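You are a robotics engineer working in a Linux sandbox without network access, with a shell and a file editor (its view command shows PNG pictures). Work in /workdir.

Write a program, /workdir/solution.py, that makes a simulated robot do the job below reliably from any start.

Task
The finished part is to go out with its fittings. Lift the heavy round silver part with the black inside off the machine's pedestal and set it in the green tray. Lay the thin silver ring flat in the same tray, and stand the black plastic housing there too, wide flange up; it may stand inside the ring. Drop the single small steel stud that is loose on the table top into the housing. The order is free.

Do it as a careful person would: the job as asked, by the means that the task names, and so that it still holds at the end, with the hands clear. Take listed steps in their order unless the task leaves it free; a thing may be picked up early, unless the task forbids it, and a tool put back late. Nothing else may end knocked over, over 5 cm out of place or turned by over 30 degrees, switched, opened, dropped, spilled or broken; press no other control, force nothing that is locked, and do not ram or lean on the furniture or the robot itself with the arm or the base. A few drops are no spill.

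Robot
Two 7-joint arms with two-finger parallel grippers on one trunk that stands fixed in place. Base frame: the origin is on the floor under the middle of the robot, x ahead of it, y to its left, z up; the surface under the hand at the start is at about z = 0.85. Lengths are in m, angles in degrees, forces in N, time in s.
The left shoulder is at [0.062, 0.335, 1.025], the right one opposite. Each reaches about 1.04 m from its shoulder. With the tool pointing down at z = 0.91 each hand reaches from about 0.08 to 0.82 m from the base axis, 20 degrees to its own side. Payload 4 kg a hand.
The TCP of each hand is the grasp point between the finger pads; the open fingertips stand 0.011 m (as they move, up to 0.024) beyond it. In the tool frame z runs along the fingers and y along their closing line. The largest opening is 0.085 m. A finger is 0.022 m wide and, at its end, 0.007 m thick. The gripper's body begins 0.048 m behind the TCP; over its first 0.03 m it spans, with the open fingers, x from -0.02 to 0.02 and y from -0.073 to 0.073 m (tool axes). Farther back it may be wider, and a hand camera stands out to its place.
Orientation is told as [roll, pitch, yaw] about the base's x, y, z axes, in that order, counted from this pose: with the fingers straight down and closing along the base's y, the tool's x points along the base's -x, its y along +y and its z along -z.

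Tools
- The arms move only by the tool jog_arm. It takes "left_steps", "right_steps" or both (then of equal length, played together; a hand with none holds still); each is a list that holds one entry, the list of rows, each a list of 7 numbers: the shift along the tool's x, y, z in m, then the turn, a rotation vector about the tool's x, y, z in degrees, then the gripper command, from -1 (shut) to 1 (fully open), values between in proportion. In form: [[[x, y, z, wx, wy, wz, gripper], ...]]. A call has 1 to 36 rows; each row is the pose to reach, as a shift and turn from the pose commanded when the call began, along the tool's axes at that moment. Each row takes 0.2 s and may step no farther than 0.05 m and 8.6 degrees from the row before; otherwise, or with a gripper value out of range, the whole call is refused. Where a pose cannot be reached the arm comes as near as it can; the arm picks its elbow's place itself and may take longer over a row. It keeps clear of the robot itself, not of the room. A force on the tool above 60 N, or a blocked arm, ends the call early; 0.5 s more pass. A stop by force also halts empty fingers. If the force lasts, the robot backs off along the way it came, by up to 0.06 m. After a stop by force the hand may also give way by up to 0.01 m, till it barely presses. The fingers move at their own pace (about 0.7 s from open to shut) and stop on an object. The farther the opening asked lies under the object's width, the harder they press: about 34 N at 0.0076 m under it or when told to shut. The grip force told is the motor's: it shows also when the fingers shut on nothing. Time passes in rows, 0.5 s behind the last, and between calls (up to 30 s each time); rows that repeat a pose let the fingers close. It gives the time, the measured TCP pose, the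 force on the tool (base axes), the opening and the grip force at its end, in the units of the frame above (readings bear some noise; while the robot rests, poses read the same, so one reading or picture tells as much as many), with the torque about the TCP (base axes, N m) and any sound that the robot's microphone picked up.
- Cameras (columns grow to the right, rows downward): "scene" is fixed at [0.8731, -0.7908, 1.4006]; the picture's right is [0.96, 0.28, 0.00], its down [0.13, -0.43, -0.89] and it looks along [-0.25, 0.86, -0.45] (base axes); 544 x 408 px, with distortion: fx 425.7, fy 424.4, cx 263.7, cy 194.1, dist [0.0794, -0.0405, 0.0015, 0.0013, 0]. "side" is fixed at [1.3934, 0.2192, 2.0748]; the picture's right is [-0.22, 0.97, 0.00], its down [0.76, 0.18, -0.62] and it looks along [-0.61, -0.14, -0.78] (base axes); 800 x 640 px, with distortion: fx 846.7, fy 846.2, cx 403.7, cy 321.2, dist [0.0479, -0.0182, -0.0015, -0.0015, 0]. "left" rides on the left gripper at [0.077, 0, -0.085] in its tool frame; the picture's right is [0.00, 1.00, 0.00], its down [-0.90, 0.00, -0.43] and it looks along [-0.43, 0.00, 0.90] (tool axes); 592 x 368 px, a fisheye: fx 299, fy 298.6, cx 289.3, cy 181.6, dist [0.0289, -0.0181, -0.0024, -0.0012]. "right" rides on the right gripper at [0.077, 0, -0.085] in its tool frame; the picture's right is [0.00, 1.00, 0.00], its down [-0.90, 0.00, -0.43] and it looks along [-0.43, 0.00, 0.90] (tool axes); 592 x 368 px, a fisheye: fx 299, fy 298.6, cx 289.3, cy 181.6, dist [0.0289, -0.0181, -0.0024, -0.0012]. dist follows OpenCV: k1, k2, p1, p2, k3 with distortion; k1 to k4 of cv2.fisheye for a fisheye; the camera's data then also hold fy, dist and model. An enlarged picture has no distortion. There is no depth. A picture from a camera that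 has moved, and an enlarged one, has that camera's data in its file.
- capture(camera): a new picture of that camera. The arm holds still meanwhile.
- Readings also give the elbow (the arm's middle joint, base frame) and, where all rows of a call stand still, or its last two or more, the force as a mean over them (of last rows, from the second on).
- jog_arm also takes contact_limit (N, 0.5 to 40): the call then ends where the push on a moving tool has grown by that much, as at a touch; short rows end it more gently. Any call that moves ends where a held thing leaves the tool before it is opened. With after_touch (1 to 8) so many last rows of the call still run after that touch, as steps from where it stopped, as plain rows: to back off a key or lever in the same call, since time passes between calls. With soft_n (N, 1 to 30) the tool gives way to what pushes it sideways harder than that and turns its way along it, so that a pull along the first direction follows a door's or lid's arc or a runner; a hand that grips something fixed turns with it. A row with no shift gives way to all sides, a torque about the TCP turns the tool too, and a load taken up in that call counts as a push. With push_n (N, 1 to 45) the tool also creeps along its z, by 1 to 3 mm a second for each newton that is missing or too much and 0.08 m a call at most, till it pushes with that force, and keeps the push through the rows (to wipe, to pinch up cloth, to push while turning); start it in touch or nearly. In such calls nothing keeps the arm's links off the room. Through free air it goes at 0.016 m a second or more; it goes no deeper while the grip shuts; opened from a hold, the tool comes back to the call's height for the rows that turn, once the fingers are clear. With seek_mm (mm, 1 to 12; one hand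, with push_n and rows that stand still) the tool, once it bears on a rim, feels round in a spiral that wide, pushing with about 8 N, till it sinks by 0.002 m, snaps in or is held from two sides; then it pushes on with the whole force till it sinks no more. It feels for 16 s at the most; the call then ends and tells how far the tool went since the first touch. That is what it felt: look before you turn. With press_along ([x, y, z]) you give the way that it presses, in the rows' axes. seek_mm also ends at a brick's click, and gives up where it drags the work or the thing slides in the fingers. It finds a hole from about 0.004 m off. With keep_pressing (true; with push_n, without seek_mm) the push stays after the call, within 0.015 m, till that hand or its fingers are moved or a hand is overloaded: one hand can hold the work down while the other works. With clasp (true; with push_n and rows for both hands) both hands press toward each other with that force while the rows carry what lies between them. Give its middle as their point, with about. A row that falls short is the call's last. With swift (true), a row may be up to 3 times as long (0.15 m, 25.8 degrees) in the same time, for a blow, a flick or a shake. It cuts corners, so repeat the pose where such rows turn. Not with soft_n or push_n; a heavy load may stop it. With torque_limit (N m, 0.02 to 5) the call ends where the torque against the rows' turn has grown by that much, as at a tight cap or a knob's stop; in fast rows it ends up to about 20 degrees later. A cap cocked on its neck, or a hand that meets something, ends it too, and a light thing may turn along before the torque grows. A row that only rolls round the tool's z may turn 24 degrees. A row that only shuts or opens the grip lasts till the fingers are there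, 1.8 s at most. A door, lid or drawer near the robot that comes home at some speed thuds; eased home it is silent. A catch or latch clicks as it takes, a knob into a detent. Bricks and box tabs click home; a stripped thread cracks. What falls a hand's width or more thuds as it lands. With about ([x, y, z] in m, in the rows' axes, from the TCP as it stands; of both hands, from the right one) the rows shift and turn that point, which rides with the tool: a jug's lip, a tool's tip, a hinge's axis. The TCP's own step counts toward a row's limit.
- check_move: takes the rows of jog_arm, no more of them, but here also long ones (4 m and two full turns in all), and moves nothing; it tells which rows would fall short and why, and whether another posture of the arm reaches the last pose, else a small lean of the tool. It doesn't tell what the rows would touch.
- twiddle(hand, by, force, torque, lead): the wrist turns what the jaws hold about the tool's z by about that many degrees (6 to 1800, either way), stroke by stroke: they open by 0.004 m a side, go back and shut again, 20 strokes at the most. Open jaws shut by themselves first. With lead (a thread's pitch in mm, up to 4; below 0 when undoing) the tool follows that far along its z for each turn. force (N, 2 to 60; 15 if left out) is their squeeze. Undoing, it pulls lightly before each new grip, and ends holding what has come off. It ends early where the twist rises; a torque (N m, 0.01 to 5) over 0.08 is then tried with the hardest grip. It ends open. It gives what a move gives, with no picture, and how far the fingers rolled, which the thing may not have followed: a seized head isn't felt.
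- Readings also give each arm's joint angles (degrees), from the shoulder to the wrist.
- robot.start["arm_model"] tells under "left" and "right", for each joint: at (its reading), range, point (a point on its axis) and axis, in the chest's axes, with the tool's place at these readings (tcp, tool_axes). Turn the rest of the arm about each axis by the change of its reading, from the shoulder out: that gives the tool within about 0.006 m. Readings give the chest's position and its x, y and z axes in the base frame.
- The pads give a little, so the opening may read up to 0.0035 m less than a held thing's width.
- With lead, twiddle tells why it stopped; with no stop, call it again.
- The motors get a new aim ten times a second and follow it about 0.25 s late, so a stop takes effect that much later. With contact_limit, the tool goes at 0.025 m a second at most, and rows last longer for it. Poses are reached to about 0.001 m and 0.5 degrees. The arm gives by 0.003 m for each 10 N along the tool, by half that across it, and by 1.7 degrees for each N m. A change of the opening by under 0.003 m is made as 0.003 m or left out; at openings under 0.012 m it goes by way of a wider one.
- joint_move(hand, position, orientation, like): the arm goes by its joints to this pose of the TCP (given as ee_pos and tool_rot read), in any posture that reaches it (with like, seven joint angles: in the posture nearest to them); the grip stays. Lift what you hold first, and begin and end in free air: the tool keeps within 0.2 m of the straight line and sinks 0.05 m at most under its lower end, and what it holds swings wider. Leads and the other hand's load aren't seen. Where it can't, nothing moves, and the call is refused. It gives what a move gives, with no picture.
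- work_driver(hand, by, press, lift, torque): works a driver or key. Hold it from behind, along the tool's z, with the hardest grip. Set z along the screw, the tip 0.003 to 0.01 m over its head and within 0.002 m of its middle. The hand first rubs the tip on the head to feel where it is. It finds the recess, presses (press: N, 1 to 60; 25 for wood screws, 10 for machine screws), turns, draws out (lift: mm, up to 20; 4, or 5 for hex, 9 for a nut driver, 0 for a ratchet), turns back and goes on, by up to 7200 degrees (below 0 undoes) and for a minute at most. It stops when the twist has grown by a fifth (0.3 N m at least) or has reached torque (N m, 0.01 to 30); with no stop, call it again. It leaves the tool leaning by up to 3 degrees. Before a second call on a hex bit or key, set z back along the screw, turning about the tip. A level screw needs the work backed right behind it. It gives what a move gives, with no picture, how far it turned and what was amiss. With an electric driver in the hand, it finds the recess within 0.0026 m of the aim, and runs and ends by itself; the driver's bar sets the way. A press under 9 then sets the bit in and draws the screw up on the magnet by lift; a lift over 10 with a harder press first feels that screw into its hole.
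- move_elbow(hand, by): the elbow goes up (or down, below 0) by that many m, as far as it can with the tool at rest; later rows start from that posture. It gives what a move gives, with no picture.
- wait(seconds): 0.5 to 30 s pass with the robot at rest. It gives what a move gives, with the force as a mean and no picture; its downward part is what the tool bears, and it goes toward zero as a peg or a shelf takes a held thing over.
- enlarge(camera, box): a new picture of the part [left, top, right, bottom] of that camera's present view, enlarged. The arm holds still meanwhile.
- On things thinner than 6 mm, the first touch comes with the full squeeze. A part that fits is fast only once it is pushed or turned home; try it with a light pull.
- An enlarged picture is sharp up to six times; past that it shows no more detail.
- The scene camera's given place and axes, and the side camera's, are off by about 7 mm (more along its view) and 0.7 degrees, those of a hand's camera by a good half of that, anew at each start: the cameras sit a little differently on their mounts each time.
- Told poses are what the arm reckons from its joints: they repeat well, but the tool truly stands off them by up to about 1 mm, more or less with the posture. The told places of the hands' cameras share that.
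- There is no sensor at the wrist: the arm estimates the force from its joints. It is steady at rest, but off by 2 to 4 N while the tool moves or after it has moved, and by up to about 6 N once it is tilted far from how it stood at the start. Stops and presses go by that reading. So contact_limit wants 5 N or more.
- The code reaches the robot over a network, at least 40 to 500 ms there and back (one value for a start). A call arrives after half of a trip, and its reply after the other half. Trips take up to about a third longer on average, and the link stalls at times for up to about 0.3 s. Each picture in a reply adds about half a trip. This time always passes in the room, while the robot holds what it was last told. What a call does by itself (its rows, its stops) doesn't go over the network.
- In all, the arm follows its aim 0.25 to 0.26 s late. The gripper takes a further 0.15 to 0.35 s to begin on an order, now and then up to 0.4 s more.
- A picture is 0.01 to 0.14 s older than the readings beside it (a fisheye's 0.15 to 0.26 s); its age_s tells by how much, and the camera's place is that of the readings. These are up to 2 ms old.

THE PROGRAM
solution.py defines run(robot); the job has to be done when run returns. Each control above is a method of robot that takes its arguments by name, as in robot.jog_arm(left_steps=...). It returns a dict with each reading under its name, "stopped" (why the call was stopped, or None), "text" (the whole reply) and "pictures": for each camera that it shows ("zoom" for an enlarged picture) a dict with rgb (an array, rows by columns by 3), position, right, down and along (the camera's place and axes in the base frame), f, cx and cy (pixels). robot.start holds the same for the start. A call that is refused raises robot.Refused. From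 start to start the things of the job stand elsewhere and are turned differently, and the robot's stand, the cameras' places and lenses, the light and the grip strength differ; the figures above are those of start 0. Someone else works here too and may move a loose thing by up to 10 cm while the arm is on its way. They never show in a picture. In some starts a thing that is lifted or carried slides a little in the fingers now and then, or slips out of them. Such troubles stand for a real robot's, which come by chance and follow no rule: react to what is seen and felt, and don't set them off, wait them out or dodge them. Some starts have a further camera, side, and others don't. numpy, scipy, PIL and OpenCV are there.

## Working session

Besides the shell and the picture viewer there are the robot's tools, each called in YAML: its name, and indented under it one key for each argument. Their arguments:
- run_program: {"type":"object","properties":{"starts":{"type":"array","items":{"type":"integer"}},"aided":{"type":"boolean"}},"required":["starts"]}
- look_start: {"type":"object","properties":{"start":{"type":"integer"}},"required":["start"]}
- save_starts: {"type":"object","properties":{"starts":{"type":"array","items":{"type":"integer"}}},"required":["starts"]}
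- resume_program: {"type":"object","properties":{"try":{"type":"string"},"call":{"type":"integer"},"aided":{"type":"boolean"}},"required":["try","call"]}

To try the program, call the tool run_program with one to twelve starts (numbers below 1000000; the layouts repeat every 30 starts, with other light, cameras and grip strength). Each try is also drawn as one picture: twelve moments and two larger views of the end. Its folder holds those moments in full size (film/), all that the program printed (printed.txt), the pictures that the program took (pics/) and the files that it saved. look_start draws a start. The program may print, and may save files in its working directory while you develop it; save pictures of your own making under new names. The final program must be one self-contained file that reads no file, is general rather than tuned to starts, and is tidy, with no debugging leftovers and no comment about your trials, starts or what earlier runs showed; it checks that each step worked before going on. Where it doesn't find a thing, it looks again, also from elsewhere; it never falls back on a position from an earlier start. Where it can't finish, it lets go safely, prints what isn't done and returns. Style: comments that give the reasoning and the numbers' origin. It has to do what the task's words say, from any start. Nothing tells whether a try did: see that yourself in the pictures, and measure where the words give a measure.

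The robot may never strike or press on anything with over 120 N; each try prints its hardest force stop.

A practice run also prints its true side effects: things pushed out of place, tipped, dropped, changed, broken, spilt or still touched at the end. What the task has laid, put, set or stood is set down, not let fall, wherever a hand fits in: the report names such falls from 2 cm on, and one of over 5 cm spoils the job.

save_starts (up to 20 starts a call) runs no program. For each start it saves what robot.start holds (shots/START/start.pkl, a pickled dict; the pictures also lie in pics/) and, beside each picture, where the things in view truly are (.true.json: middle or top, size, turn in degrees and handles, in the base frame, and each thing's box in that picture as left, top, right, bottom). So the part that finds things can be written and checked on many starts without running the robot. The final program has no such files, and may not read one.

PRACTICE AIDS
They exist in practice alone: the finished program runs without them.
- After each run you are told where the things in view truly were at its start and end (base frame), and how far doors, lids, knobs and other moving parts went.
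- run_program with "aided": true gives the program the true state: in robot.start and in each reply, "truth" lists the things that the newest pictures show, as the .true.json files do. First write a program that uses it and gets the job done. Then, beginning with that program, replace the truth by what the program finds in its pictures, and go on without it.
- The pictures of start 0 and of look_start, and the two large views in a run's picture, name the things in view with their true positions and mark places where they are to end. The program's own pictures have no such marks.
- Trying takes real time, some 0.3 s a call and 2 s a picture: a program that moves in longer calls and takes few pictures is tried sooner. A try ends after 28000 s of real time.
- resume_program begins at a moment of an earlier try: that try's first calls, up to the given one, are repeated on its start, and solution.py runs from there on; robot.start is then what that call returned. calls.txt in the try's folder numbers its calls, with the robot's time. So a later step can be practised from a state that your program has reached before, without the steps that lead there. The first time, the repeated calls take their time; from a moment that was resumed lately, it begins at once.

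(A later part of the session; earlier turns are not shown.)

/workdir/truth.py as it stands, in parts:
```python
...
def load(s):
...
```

View /workdir/v/side0.png

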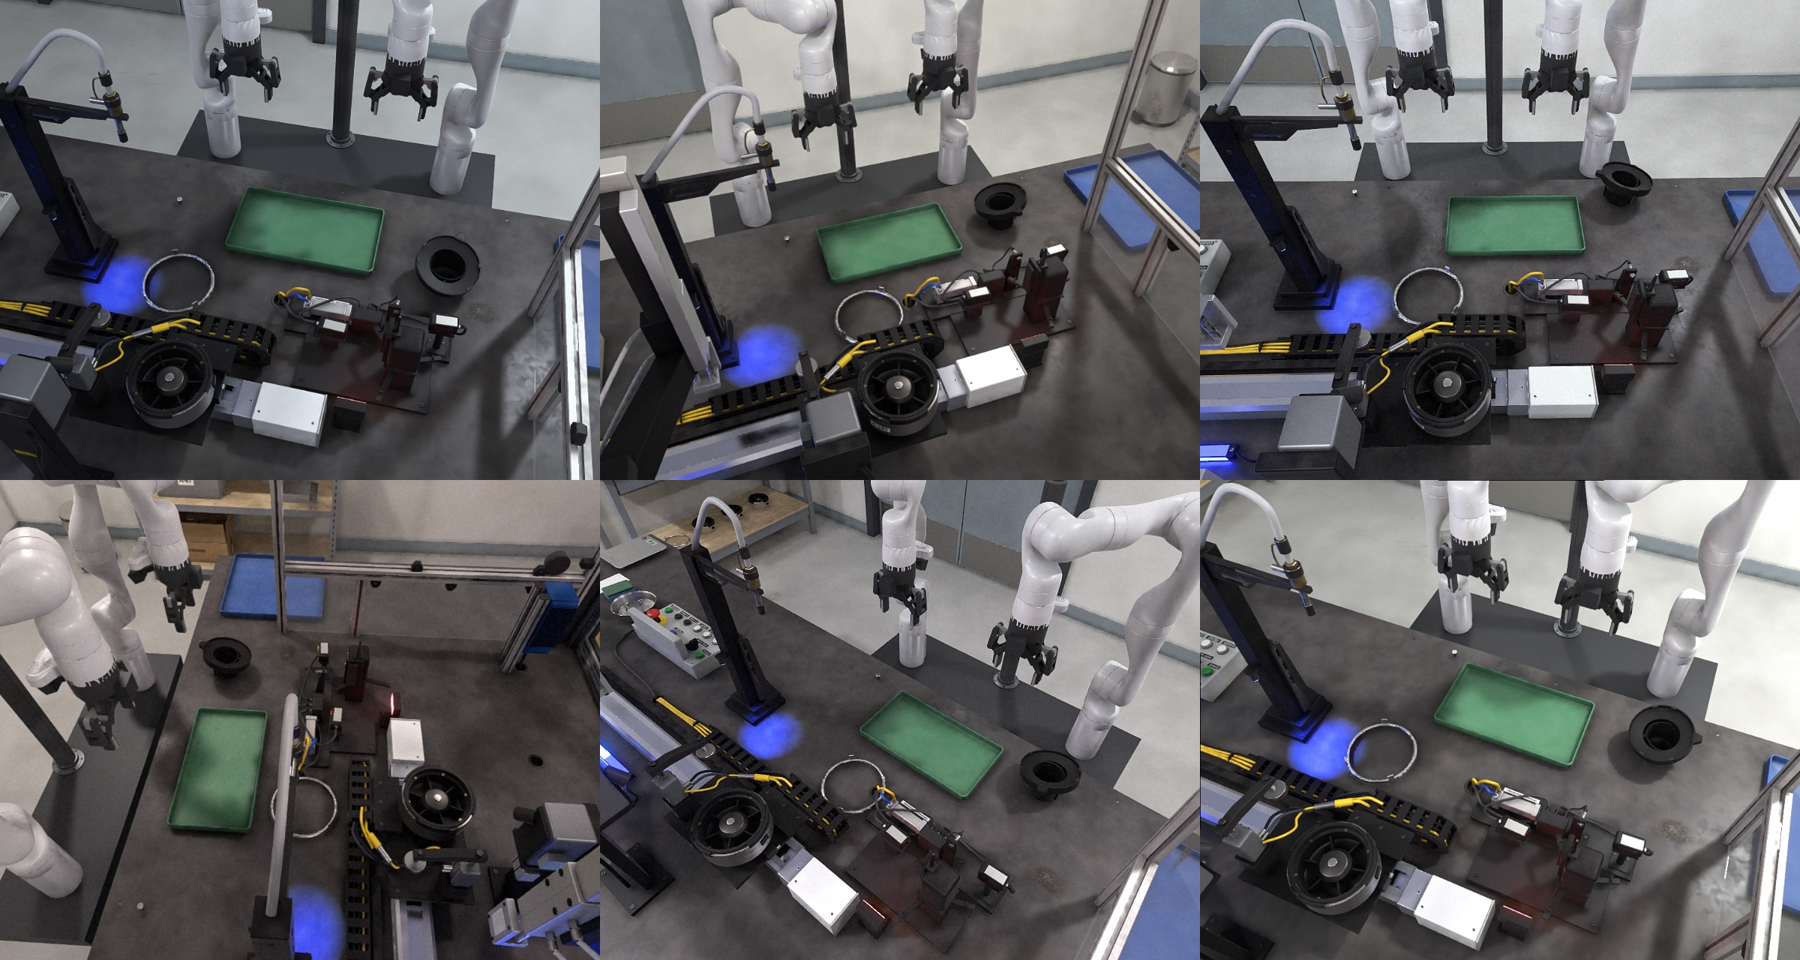

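View /workdir/v/side3.png

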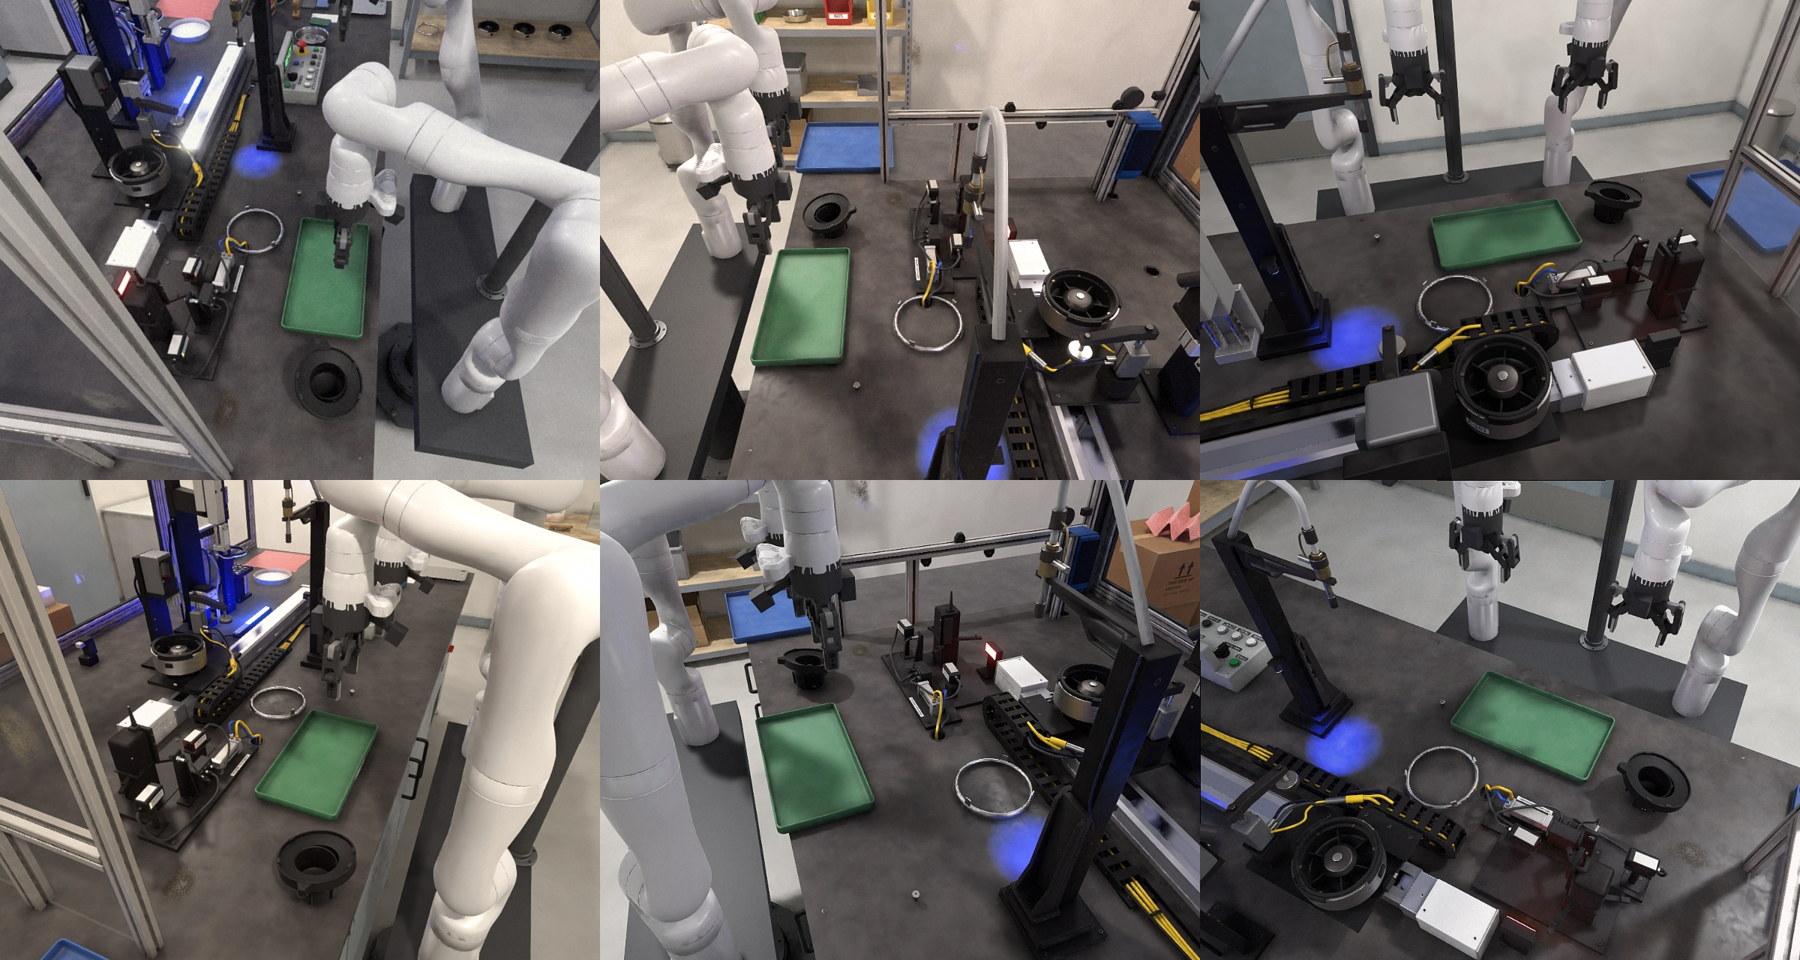

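```bash
cd /workdir; cat > solution.py <<'E'
import numpy as np, pickle
from PIL import Image
def run(robot):
    S=robot.start
    for cam in ('side','scene'):
        pass
    import json
    print(S.get('truth'))
    boxes={'part':[167, 445, 297, 575],'ring':[178,322,298,432],'housing':[543,300,653,407],'stud':[220,248,260,288],'post':[0,20,220,240]}
    for n,b in boxes.items():
        r=robot.enlarge(camera='side',box=b)
        p=r['pictures']['zoom']
        print(n,{k:(v if k!='rgb' else v.shape) for k,v in p.items()}, r['time_s'])
    r=robot.enlarge(camera='scene',box=[330,170,500,340])
    r=robot.enlarge(camera='scene',box=[210,120,300,200])
    r=robot.enlarge(camera='scene',box=[165,270,280,370])
    r=robot.enlarge(camera='left',box=[340,165,460,270])
    r=robot.enlarge(camera='right',box=[180,205,290,300])
    p=r['pictures']['zoom']
    print({k:(v if k!='rgb' else v.shape) for k,v in p.items()}, r['time_s'])
    r=robot.enlarge(camera='right',box=[148,116,188,156])
    print(r['text'])
    print(r.keys())
    r=robot.check_move(right_steps=[[[-0.5,0,0.15,0,0,0,1]]])
    print(r)
E
```

```text
(no output)
```

run_program:
  starts: [0]
  aided: true

```text
start 0: the program crashed; ended at 0 s after 1 calls; force stops 0; side effects: none; picture: runs/003_start0/film.png
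truly, at the start (base frame, m): round part middle [0.93, -0.135, 0.992], turned -90.0 degrees; outfeed tray top [0.415, 0.0, 0.854], turned -90.0 degrees; bezel ring middle [0.635, -0.253, 0.865], turned 176.0 degrees; plastic housing middle [0.488, 0.345, 0.9], turned -15.0 degrees; spare stud middle [0.395, -0.335, 0.86], turned -17.0 degrees; outfeed tray middle [0.415, 0.0, 0.862], turned -90.0 degrees
truly, at the end (base frame, m): round part middle [0.93, -0.135, 0.992], turned -90.0 degrees; outfeed tray top [0.415, 0.0, 0.854], turned -90.0 degrees; bezel ring middle [0.635, -0.253, 0.865], turned 176.0 degrees; plastic housing middle [0.488, 0.345, 0.9], turned -15.0 degrees; spare stud middle [0.395, -0.335, 0.86], turned -17.0 degrees; outfeed tray middle [0.415, 0.0, 0.862], turned -90.0 degrees
[{'name': 'round part', 'centre': [0.93, -0.135, 0.992], 'size': [0.157, 0.15, 0.06], 'yaw': -90.0, 'tilt': 0, 'foot_top_z': [0.962, 1.022]}, {'name': 'outfeed tray', 'top': [0.415, 0.0, 0.854], 'size': [0.344, 0.184], 'yaw': -90.0}, {'name': 'bezel ring', 'centre': [0.635, -0.253, 0.865], 'size': [0.171, 0.168, 0.03], 'yaw': 176.0, 'tilt': 0, 'foot_top_z': [0.85, 0.88]}, {'name': 'plastic housing', 'centre': [0.488, 0.345, 0.9], 'size': [0.161, 0.144, 0.1], 'yaw': -15.0, 'tilt': 0, 'foot_top_z': [0.85, 0.95]}, {'name': 'spare stud', 'centre': [0.395, -0.335, 0.86], 'size': [0.014, 0.013, 0.02], 'yaw': -17.0, 'tilt': 0, 'foot_top_z': [0.85, 0.869]}, {'name': 'outfeed tray', 'centre': [0.415, 0.0, 0.862], 'size': [0.36, 0.2, 0.024], 'yaw': -90.0, 'tilt': 0, 'foot_top_z': [0.85, 0.874]}]
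Traceback (most recent call last):
  File "solution.py", line 13, in run
    print(n,{k:(v if k!='rgb' else v.shape) for k,v in p.items()}, r['time_s'])
                                                                   ~^^^^^^^^^^
KeyError: 'time_s'
```

```bash
cd /workdir; sed -i "s/, r\['time_s'\])/, r.keys())/" solution.py; ls runs/003_start0 runs/003_start0/pics
```

```text
runs/003_start0:
calls.txt
film
film.png
pics
printed.txt
solution.py

runs/003_start0/pics:
000_left.json
000_left.png
000_right.json
000_right.png
000_scene.json
000_scene.png
000_side.json
000_side.png
001_zoom.json
001_zoom.png
```

run_program:
  starts: [0]

```text
start 0: the program ran to its end; ended at 1 s after 12 calls; force stops 0; side effects: none; picture: runs/004_start0/film.png
truly, at the start (base frame, m): round part middle [0.93, -0.135, 0.992], turned -90.0 degrees; outfeed tray top [0.415, 0.0, 0.854], turned -90.0 degrees; bezel ring middle [0.635, -0.253, 0.865], turned 176.0 degrees; plastic housing middle [0.488, 0.345, 0.9], turned -15.0 degrees; spare stud middle [0.395, -0.335, 0.86], turned -17.0 degrees; outfeed tray middle [0.415, 0.0, 0.862], turned -90.0 degrees
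truly, at the end (base frame, m): round part middle [0.93, -0.135, 0.992], turned -90.0 degrees; outfeed tray top [0.415, 0.0, 0.854], turned -90.0 degrees; bezel ring middle [0.635, -0.253, 0.865], turned 176.0 degrees; plastic housing middle [0.488, 0.345, 0.9], turned -15.0 degrees; spare stud middle [0.395, -0.335, 0.86], turned -17.0 degrees; outfeed tray middle [0.415, 0.0, 0.862], turned -90.0 degrees
-0.1395, -0.7822]), 'f': 4182.5, 'cx': 1243.3, 'cy': -609.6, 'age_s': 0.035, 'rgb': (640, 800, 3)} dict_keys(['stopped', 'text', '4.94 times; it has an f, cx and cy of its own', 'pictures'])
ring {'position': array([1.3934, 0.2192, 2.0748]), 'right': array([-0.2239,  0.9746,  0.    ]), 'down': array([ 0.7623,  0.1752, -0.623 ]), 'along': array([-0.6072, -0.1395, -0.7822]), 'f': 4929.3, 'cx': 1361.1, 'cy': -4.7, 'age_s': 0.032, 'rgb': (640, 800, 3)} dict_keys(['stopped', 'text', '5.82 times; it has an f, cx and cy of its own', 'pictures'])
housing {'position': array([1.3934, 0.2192, 2.0748]), 'right': array([-0.2239,  0.9746,  0.    ]), 'down': array([ 0.7623,  0.1752, -0.623 ]), 'along': array([-0.6072, -0.1395, -0.7822]), 'f': 5065.9, 'cx': -760.3, 'cy': 126.5, 'age_s': 0.043, 'rgb': (640, 800, 3)} dict_keys(['stopped', 'text', '5.98 times; it has an f, cx and cy of its own', 'pictures'])
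stud {'position': array([1.3934, 0.2192, 2.0748]), 'right': array([-0.2239,  0.9746,  0.    ]), 'down': array([ 0.7623,  0.1752, -0.623 ]), 'along': array([-0.6072, -0.1395, -0.7822]), 'f': 13526.1, 'cx': 3006.6, 'cy': 1167.3, 'age_s': 0.02, 'rgb': (640, 800, 3)} dict_keys(['stopped', 'text', '15.98 times; it has an f, cx and cy of its own', 'pictures'])
post {'position': array([1.3934, 0.2192, 2.0748]), 'right': array([-0.2239,  0.9746,  0.    ]), 'down': array([ 0.7623,  0.1752, -0.623 ]), 'along': array([-0.6072, -0.1395, -0.7822]), 'f': 2481.8, 'cx': 1174.2, 'cy': 874.5, 'age_s': 0.02, 'rgb': (640, 800, 3)} dict_keys(['stopped', 'text', '2.93 times; it has an f, cx and cy of its own', 'pictures'])
{'position': array([ 0.2687, -0.1472,  1.2846]), 'right': array([1.e-03, 1.e+00, 9.e-04]), 'down': array([ 0.9017, -0.0012,  0.4324]), 'along': array([ 4.324e-01,  4.000e-04, -9.017e-01]), 'f': 1462.5, 'cx': 587.9, 'cy': -80.9, 'age_s': 0.214, 'rgb': (592, 592, 3)} dict_keys(['stopped', 'text', '4.89 times; it has an f, cx and cy of its own', 'pictures'])
7.39 times; it has an f, cx and cy of its own
dict_keys(['stopped', 'text', '7.39 times; it has an f, cx and cy of its own', 'pictures'])
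{'stopped': None, 'text': 'right hand would fall short: row 1 (row 1: joint 6 at its end (1 is at the shoulder); short by 0.199 m and 0.0 degrees; no clear posture reaches the last pose from here)', 'right hand would fall short': 'row 1 (row 1: joint 6 at its end (1 is at the shoulder); short by 0.199 m and 0.0 degrees; no clear posture reaches the last pose from here)', 'pictures': {}}
```

```bash
cd /workdir; cat > mont.py <<'E'
import sys
from PIL import Image, ImageDraw
# usage: mont.py out cols cellw files...
out,cols,cw=sys.argv[1],int(sys.argv[2]),int(sys.argv[3]); fs=sys.argv[4:]
ims=[Image.open(f).convert('RGB') for f in fs]
ims=[i.resize((cw,int(i.height*cw/i.width)),Image.LANCZOS) for i in ims]
rows=[ims[k:k+cols] for k in range(0,len(ims),cols)]
H=sum(max(i.height for i in r) for r in rows)
W=Image.new('RGB',(cols*cw,H)); y=0;n=0
for r in rows:
    for k,i in enumerate(r):
        W.paste(i,(k*cw,y)); ImageDraw.Draw(W).text((k*cw+3,y+3),'/'.join(fs[n].split('/')[-3::2]),fill=(255,255,0)); n+=1
    y+=max(i.height for i in r)
W.save(out)
E
ls runs/004_start0/pics; P=runs/004_start0/pics; python3 mont.py v/m.png 2 800 $P/001_zoom.png $P/002_zoom.png $P/003_zoom.png $P/006_zoom.png;  python3 mont.py v/m2.png 3 560 $P/004_zoom.png $P/007_zoom.png $P/008_zoom.png $P/009_zoom.png $P/010_zoom.png $P/011_zoom.png; cat runs/004_start0/calls.txt
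```

```text
000_left.json
000_left.png
000_right.json
000_right.png
000_scene.json
000_scene.png
000_side.json
000_side.png
001_zoom.json
001_zoom.png
002_zoom.json
002_zoom.png
003_zoom.json
003_zoom.png
004_zoom.json
004_zoom.png
005_zoom.json
005_zoom.png
006_zoom.json
006_zoom.png
007_zoom.json
007_zoom.png
008_zoom.json
008_zoom.png
009_zoom.json
009_zoom.png
010_zoom.json
010_zoom.png
011_zoom.json
011_zoom.png
1 0.1 s enlarge
2 0.2 s enlarge
3 0.3 s enlarge
4 0.5 s enlarge
5 0.6 s enlarge
6 0.7 s enlarge
7 0.8 s enlarge
8 0.9 s enlarge
9 1.0 s enlarge
10 1.1 s enlarge
11 1.2 s enlarge
12 1.3 s check_move
```

View /workdir/v/m.png

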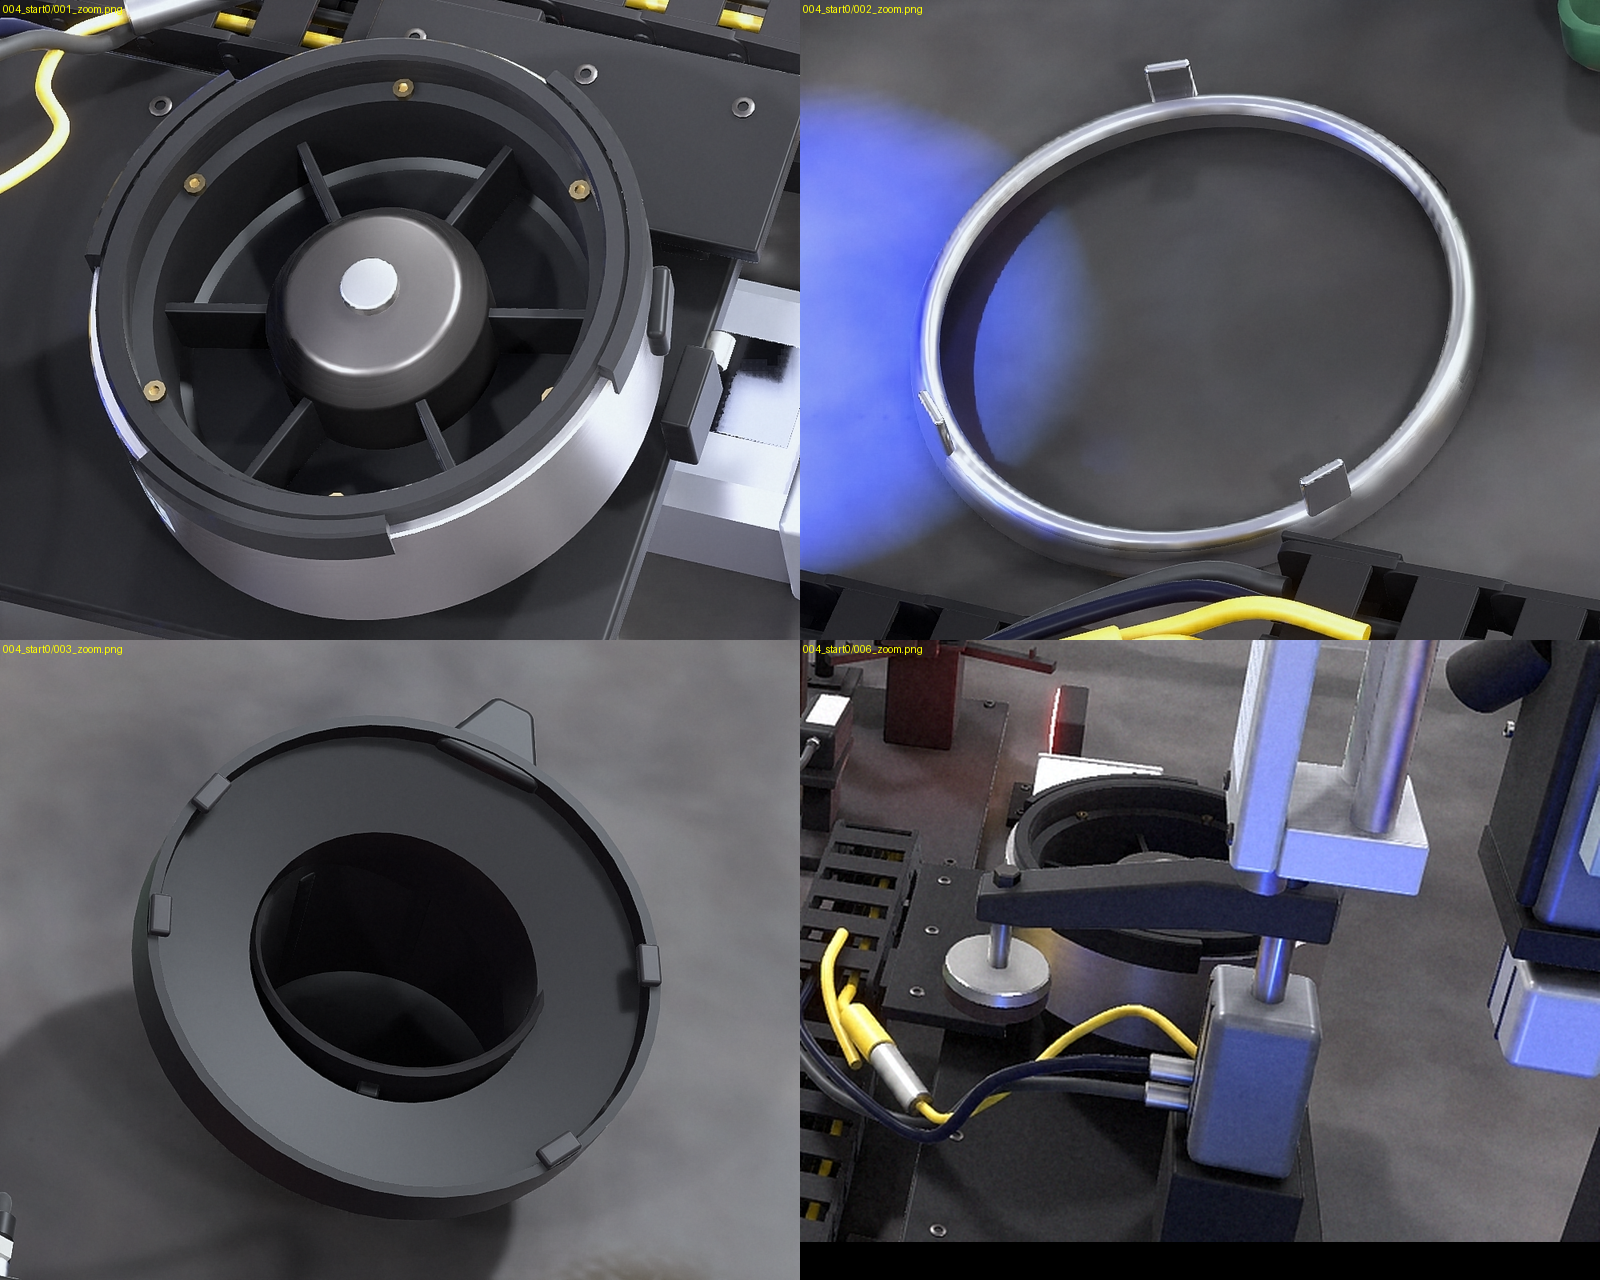

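View /workdir/v/m2.png

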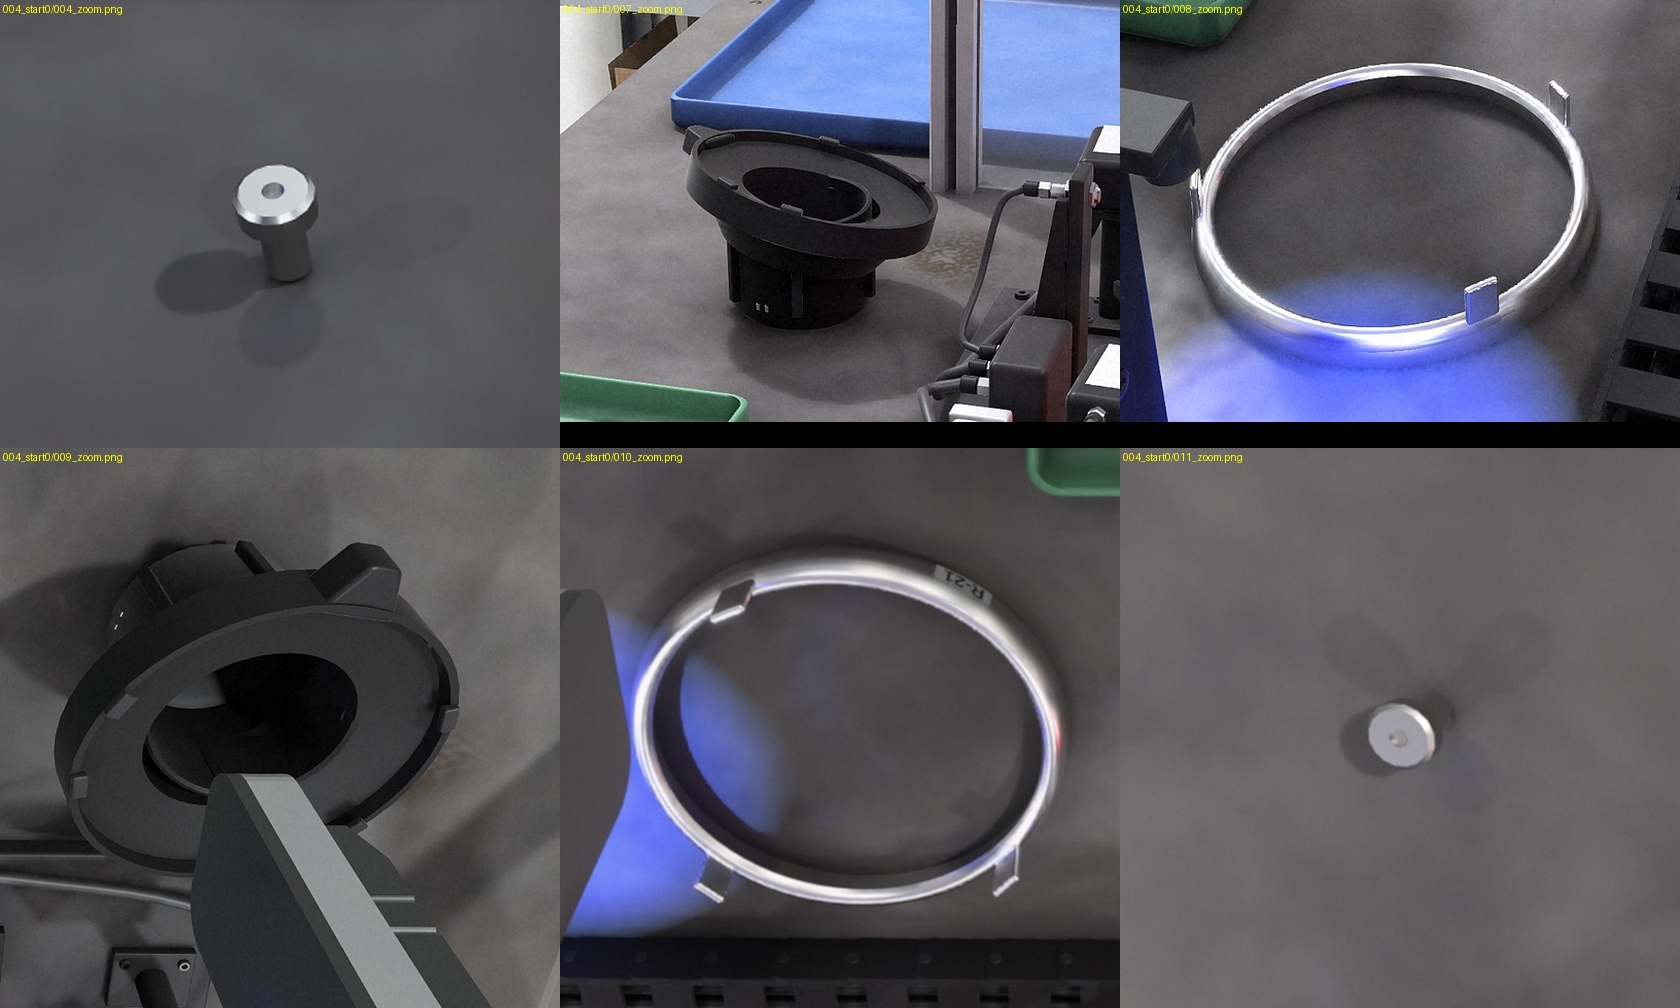

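```bash
cd /workdir; cat > cam.py <<'E'
import numpy as np, cv2, json
from PIL import Image
def loadcam(path):
    c=json.load(open(path.replace('.png','.json')))
    c={k:(np.array(v,float) if isinstance(v,list) else v) for k,v in c.items()}
    c['rgb']=np.array(Image.open(path).convert('RGB')); return c
def axes(c): return np.array([c['right'],c['down'],c['along']],float)
def project(c,P):
    P=np.asarray(P,float); q=(P-c['position'])@axes(c).T
    x,y,z=q[...,0],q[...,1],q[...,2]
    m=c.get('model')
    if m=='fisheye':
        r=np.hypot(x,y); th=np.arctan2(r,z); k=c['dist']; t2=th*th
        td=th*(1+t2*(k[0]+t2*(k[1]+t2*(k[2]+t2*k[3])))); s=td/np.maximum(r,1e-9); a,b=x*s,y*s
    else:
        a,b=x/z,y/z
        if m=='radial':
            k1,k2,p1,p2,k3=c['dist']; r2=a*a+b*b; s=1+r2*(k1+r2*(k2+r2*k3))
            a,b=a*s+2*p1*a*b+p2*(r2+2*a*a), b*s+p1*(r2+2*b*b)+2*p2*a*b
    return np.stack([c['cx']+c['f']*a,c['cy']+c.get('fy',c['f'])*b],-1)
def ray(c,uv):
    uv=np.asarray(uv,float); sh=uv.shape[:-1]; p=uv.reshape(-1,1,2)
    K=np.array([[c['f'],0,c['cx']],[0,c.get('fy',c['f']),c['cy']],[0,0,1]])
    m=c.get('model')
    if m=='fisheye': n=cv2.fisheye.undistortPoints(p,K,np.array(c['dist'],float))
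    elif m=='radial': n=cv2.undistortPoints(p,K,np.array(c['dist'],float))
    else: n=cv2.undistortPoints(p,K,None)
    n=n.reshape(-1,2); d=np.c_[n,np.ones(len(n))]@axes(c); d/=np.linalg.norm(d,axis=1)[:,None]
    return d.reshape(sh+(3,))
def onplane(c,uv,z):
    d=ray(c,uv); t=(z-c['position'][2])/d[...,2]; return c['position']+d*t[...,None]
def tri(obs):
    A=np.zeros((3,3));b=np.zeros(3);L=[]
    for c,uv in obs:
        d=ray(c,uv); M=np.eye(3)-np.outer(d,d); A+=M; b+=M@c['position']; L.append((M,c['position']))
    p=np.linalg.solve(A,b); return p,[round(float(np.linalg.norm(M@(p-o))),4) for M,o in L]
def ortho(c,x0,x1,y0,y1,z,res):
    xs=np.arange(x0,x1,res); ys=np.arange(y0,y1,res)
    X,Y=np.meshgrid(xs,ys,indexing='ij'); uv=project(c,np.stack([X,Y,np.full_like(X,z)],-1)).astype(np.float32)
    return cv2.remap(c['rgb'],uv[...,0],uv[...,1],cv2.INTER_LINEAR)
E
python3 -c "
from cam import *
# start 0, 1(side), 5, 22, 23 share the machine offset
S=lambda s,c='side': loadcam(f'shots/{s}/pics/000_{c}.png')
k=800/600
def m(i,x,y): return ((x-(i%3)*600)*k,(y-(i//3)*480)*k)
print('nozzle',tri([(S(0),(165,188)),(S(1),m(1,771,190)),(S(4),m(4,762,612)),(S(5),m(5,1309,611)),(S(22),m(4,1043,615)),(S(23),m(5,1334,607))]))
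print('disp top',tri([(S(0),(140,98)),(S(1),m(1,756,122)),(S(4),m(4,744,548)),(S(5),m(5,1290,542)),(S(23),m(5,1308,530))]))
print('hose top',tri([(S(0),(88,44)),(S(1),m(1,722,90)),(S(4),m(4,715,498)),(S(5),m(5,1250,492))]))
print('post top',tri([(S(0),(14,120)),(S(4),m(4,699,548)),(S(5),m(5,1208,560)),(S(23),m(5,1228,540))]))
c=S(0)
for uv in [(60,358),(135,377),(158,333),(80,318)]: print(onplane(c,uv,0.85))
"
```

```text
nozzle (array([ 0.64058339, -0.28435312,  1.29640949]), [0.0039, 0.0048, 0.008, 0.006, 0.0062, 0.0057])
disp top (array([ 0.63032147, -0.28553002,  1.42957339]), [0.0031, 0.0014, 0.0025, 0.0067, 0.0087])
hose top (array([ 0.62779825, -0.32665321,  1.49805321]), [0.0042, 0.0051, 0.0081, 0.0088])
post top (array([ 0.62843959, -0.47964729,  1.35294748]), [0.0079, 0.0147, 0.0133, 0.0152])
[ 0.66073585 -0.57386736  0.85      ]
[ 0.66957564 -0.42868035  0.85      ]
[ 0.56974203 -0.42874674  0.85      ]
[ 0.56901433 -0.58112723  0.85      ]
```

```bash
cd /workdir; cat > lib0.py <<'E'
import numpy as np, cv2
from scipy.spatial.transform import Rotation as Rot
R0=np.diag([-1.,1,-1])
def tool(az,tilt=0.):
    a,t=np.radians([az,tilt])
    z=np.array([np.sin(t)*np.cos(a),np.sin(t)*np.sin(a),-np.cos(t)])
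    x=np.array([np.cos(t)*np.cos(a),np.cos(t)*np.sin(a),np.sin(t)])
    return np.column_stack([x,np.cross(z,x),z])
class Arm:
    def __init__(s,robot,side):
        s.robot=robot; s.side=side; s.grip=1.; s.read(robot.start)
    def read(s,r):
        k=s.side+'_'; s.r=r
        s.p=np.array(r[k+'ee_pos'],float); s.R=Rot.from_euler('xyz',r[k+'tool_rot'],degrees=True).as_matrix()@R0
        s.F=np.array(r[k+'force'],float); s.T=np.array(r[k+'ft_torque'],float); s.w=r[k+'grip_width']; s.q=np.array(r[k+'joint angles']); s.elbow=r[k+'elbow']; s.gf=r[k+'grip_force']
    def show(s,tag=''):
        print(tag,s.side,'t',s.r['time_s'],'p',s.p,'rot',s.r[s.side+'_tool_rot'],'F',s.F,'T',s.T,'w',s.w,'gf',s.gf,'q',s.q,'el',s.elbow,'stop',s.r['stopped'])
    def rows(s,poses):
        return [[*map(float,s.R.T@(p-s.p)),*map(float,np.degrees(Rot.from_matrix(s.R.T@R).as_rotvec())),float(s.grip)] for p,R in poses]
    def play(s,poses,**kw):
        i=0
        while i<len(poses):
            n=min(36,len(poses)-i)
            while n>1 and max(Rot.from_matrix(s.R.T@R).magnitude() for _,R in poses[i:i+n])>np.radians(170): n-=1
            r=s.robot.jog_arm(**{s.side+'_steps':[s.rows(poses[i:i+n])]},**kw); s.read(r); i+=n
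            if r['stopped']: return False
        return True
    def line(s,p0,Ra,p1,Rb,step,turn=8.):
        v=Rot.from_matrix(Ra.T@Rb).as_rotvec()
        n=max(1,int(np.ceil(max(np.linalg.norm(p1-p0)/step,np.degrees(np.linalg.norm(v))/turn))))
        return [(p0+(p1-p0)*k/n,Ra@Rot.from_rotvec(v*k/n).as_matrix()) for k in range(1,n+1)]
    def go(s,*way,step=0.04,turn=7.5,**kw):
        poses=[];p,R=s.p,s.R
        for p1,R1 in way:
            p1=p if p1 is None else np.array(p1,float); R1=R if R1 is None else R1
            poses+=s.line(p,R,p1,R1,step,turn); p,R=p1,R1
        return s.play(poses,**kw)
    def jaws(s,w):
        s.grip=float(np.clip(w/0.085*2-1,-1,1))
        return s.play([(s.p,s.R)]*3)
    def pic(s): return s.robot.capture(camera=s.side)['pictures'][s.side]
    def zoom(s,P,rad,c=None):
        from cam import project
        c=c or s.r['pictures'][s.side]
        uv=project(c,np.array(P)); h=c['f']*rad/np.linalg.norm(np.array(P)-c['position'])
        b=[int(max(0,uv[0]-h)),int(max(0,uv[1]-h)),int(min(591,uv[0]+h)),int(min(367,uv[1]+h))]
        return s.robot.enlarge(camera=s.side,box=b)['pictures']['zoom']
E
cat > mk.sh <<'E'
#!/bin/bash
# joins the helpers and an experiment into solution.py
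(cat cam.py; sed 's/^        from cam import project//' lib0.py; cat "$1") > solution.py
E
chmod +x mk.sh
cat > e1.py <<'E'
def run(robot):
    np.set_printoptions(precision=4,suppress=True)
    R=Arm(robot,'right'); L=Arm(robot,'left')
    H=[0.488,0.345,0.91]
    L.go(([0.44,0.30,1.12],tool(180))); L.show(); print(L.r['text']); print(L.r.keys(), L.r['pictures'].keys())
    L.zoom(H,0.1,L.pic())
    L.go(([0.50,0.40,1.10],tool(270))); L.show(); L.zoom(H,0.1,L.pic())
    L.go(([0.48,0.36,1.10],tool(360))); L.show(); L.zoom(H,0.1,L.pic())
    L.go(([0.49,0.25,1.08],tool(270,-20))); L.show(); L.zoom(H,0.1,L.pic())
    L.go(([0.35,0.35,1.2],tool(270))); L.show()
    R.go(([0.4,-0.1,1.15],tool(90)),([0.45,-0.1,1.15],tool(0,10))); R.show()
    P=[0.93,-0.135,1.0]
    R.go(([0.70,-0.1,1.12],tool(0,60))); R.show(); R.zoom(P,0.1,R.pic())
    R.go(([0.84,-0.125,1.09],tool(0,55))); R.show(); R.zoom(P,0.1,R.pic())
    R.go(([0.91,-0.135,1.07],tool(0,52))); R.show(); R.zoom(P,0.1,R.pic())
    R.go(([0.86,-0.03,1.08],tool(-10,65))); R.show(); R.zoom(P,0.1,R.pic())
E
./mk.sh e1.py
```

```text
(no output)
```

run_program:
  starts: [0]

```text
start 0: the program ran to its end; ended at 27 s after 27 calls; force stops 0; side effects: none; picture: runs/005_start0/film.png
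truly, at the start (base frame, m): round part middle [0.93, -0.135, 0.992], turned -90.0 degrees; outfeed tray top [0.415, 0.0, 0.854], turned -90.0 degrees; bezel ring middle [0.635, -0.253, 0.865], turned 176.0 degrees; plastic housing middle [0.488, 0.345, 0.9], turned -15.0 degrees; spare stud middle [0.395, -0.335, 0.86], turned -17.0 degrees; outfeed tray middle [0.415, 0.0, 0.862], turned -90.0 degrees
truly, at the end (base frame, m): round part middle [0.93, -0.135, 0.992], turned -90.0 degrees; outfeed tray top [0.415, 0.0, 0.854], turned -90.0 degrees; bezel ring middle [0.635, -0.253, 0.865], turned 176.0 degrees; plastic housing middle [0.488, 0.345, 0.9], turned -15.0 degrees; spare stud middle [0.395, -0.335, 0.86], turned -17.0 degrees; second chain link middle [0.774, -0.035, 0.933], turned to -1.7 degrees (shut -4.0, open 46.0); first chain link middle [0.774, -0.065, 0.933], turned to 1.5 degrees (shut -4.0, open 46.0); third chain link middle [0.774, -0.009, 0.923], turned to 44.4 degrees (shut -4.0, open 46.0); fourth chain link middle [0.774, 0.001, 0.897], turned to 45.6 degrees (shut -4.0, open 46.0); slide carriage middle [0.909, -0.186, 0.937], slid to -0.0 (shut 0.0, open 0.308); fifth chain link middle [0.774, -0.009, 0.872], turned to 45.6 degrees (shut -4.0, open 46.0); sixth chain link middle [0.774, -0.035, 0.861], turned to 44.5 degrees (shut -4.0, open 46.0); seventh chain link middle [0.774, -0.065, 0.861], turned to -0.0 degrees (shut -4.0, open 46.0); ninth chain link middle [0.774, -0.125, 0.861], turned to 0.0 degrees (shut -4.0, open 46.0); tenth chain link middle [0.774, -0.155, 0.861], turned to 0.0 degrees (shut -4.0, open 46.0); swing clamp middle [0.902, -0.294, 1.079], turned to 0.0 degrees (shut 0.0, open 90.0)
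truly, parts that move: third chain link turns from -4 (shut) to 46 (open) degrees: 44.4 at the start, 44.4 to 44.4 on the way, 44.4 at the end; fourth chain link turns from -4 (shut) to 46 (open) degrees: 45.6 at the start, 45.6 to 45.6 on the way, 45.6 at the end; second chain link turns from -4 (shut) to 46 (open) degrees: -1.7 at the start, -1.7 to -1.7 on the way, -1.7 at the end; fifth chain link turns from -4 (shut) to 46 (open) degrees: 45.6 at the start, 45.6 to 45.6 on the way, 45.6 at the end; first chain link turns from -4 (shut) to 46 (open) degrees: 1.5 at the start, 1.5 to 1.5 on the way, 1.5 at the end; eighth chain link turns from -4 (shut) to 46 (open) degrees: 0 at the start, 0 to 0 on the way, 0 at the end; ninth chain link turns from -4 (shut) to 46 (open) degrees: 0 at the start, 0 to 0 on the way, 0 at the end; seventh chain link turns from -4 (shut) to 46 (open) degrees: -0 at the start, -0 to -0 on the way, -0 at the end
nt angles: [31.8, 4.2, -0.6, 74.0, 0.1, 101.8, 147.6]
right_elbow: [0.0889, -0.3189, 1.4438]
left joints allow a turn about the tool's z of: [0.0, -360.0]
chest position: [-0.0001, -0.0, 1.0249]
chest axes: [[1.0, 0.0, 0.0], [0.0, 1.0, 0.0], [0.0, 0.0, 1.0]]
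dict_keys(['stopped', 'text', 'time_s', 'left_ee_pos', 'left_tool_rot', 'left_force', 'left_ft_torque', 'left_grip_width', 'left_grip_force', 'left_joint angles', 'left_elbow', 'right_ee_pos', 'right_tool_rot', 'right_force', 'right_ft_torque', 'right_grip_width', 'right_grip_force', 'right_joint angles', 'right_elbow', "left joints allow a turn about the tool's z of", 'chest position', 'chest axes', 'pictures']) dict_keys([])
 left t 5.2 p [0.4998 0.4002 1.1004] rot [0.1, -0.2, 90.3] F [-0.4 -0.6  0. ] T [ 0.01 -0.08  0.09] w 0.0852 gf 0.0 q [ -0.4  18.2  12.9  74.8  -3.8  87.5 102.5] el [0.1919, 0.336, 1.424] stop None
 left t 8.3 p [0.4793 0.3598 1.1   ] rot [0.2, 0.3, 180.0] F [ 0.2  1.  -2. ] T [-0.05  0.09  0.02] w 0.0852 gf 0.1 q [15.6 15.  27.2 80.4 -7.  86.1 11.3] el [0.1691, 0.306, 1.4302] stop None
 left t 11.7 p [0.4903 0.2495 1.0794] rot [0.2, -20.2, 89.5] F [-0.5  1.1 -1. ] T [-0.15  0.05  0.14] w 0.0852 gf 0.0 q [28.8 22.   8.4 76.3 15.6 89.4 68.4] el [0.2018, 0.258, 1.4151] stop None
 left t 13.7 p [0.3483 0.35   1.2002] rot [-0.3, 0.5, 90.3] F [ 0.9  0.2 -0.2] T [0.06 0.09 0.03] w 0.0852 gf 0.0 q [ 12.2  -3.3  15.6  81.3   0.4 101.6  93.1] el [0.0391, 0.34, 1.445] stop None
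 right t 20.0 p [ 0.4496 -0.1003  1.1503] rot [0.1, 10.0, -180.0] F [-1.1  1.8 -0.9] T [-0.32 -0.33  0.07] w 0.0852 gf 0.1 q [ 48.9  12.8  19.8  74.1   0.8  85.2 -29.9] el [0.1272, -0.2619, 1.435] stop None
 right t 22.2 p [ 0.6998 -0.1003  1.1213] rot [0.2, 60.2, -179.7] F [-1.7  0.3  0.4] T [-0.16 -0.19  0.03] w 0.0852 gf 0.1 q [ 61.1  25.   42.8  96.   42.2  13.4 -66.5] el [0.154, -0.1739, 1.404] stop None
 right t 23.8 p [ 0.8401 -0.1239  1.0899] rot [-0.5, 55.1, 179.5] F [-1.9  1.7  2.7] T [-0.64  0.22 -0.21] w 0.0852 gf 0.1 q [ 26.7  38.7  10.8  67.5  26.8  24.2 -41.2] el [0.298, -0.2161, 1.353] stop None
 right t 25.0 p [ 0.9108 -0.1359  1.0694] rot [-0.1, 51.7, 179.8] F [-3.9  0.2  3.1] T [-0.25 -0.03  0.  ] w 0.0852 gf 0.0 q [ 18.3  50.6   1.8  44.8  21.4  36.4 -29.6] el [0.3712, -0.2332, 1.291] stop None
 right t 26.7 p [ 0.8591 -0.0296  1.0797] rot [0.5, 65.3, 170.8] F [-1.6 -0.2  1.2] T [-0.33  0.    0.15] w 0.0852 gf 0.0 q [ 47.2  52.7  34.1  55.9  33.5  30.  -69.6] el [0.294, -0.0871, 1.277] stop None
```

```bash
cd /workdir; P=runs/005_start0/pics; ls $P | grep png | tr '\n' ' '; python3 mont.py v/m.png 2 800 $(ls $P/*zoom.png | tail -4);  python3 mont.py v/m2.png 2 700 $(ls $P/*zoom.png | head -4); python3 mont.py v/m3.png 2 592 $(ls $P/*right.png | tail -4)
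```

```text
000_left.png 000_right.png 000_scene.png 000_side.png 002_left.png 003_zoom.png 006_left.png 007_zoom.png 009_left.png 010_zoom.png 013_left.png 014_zoom.png 020_right.png 021_zoom.png 023_right.png 024_zoom.png 027_right.png 028_zoom.png 030_right.png 031_zoom.png 
```

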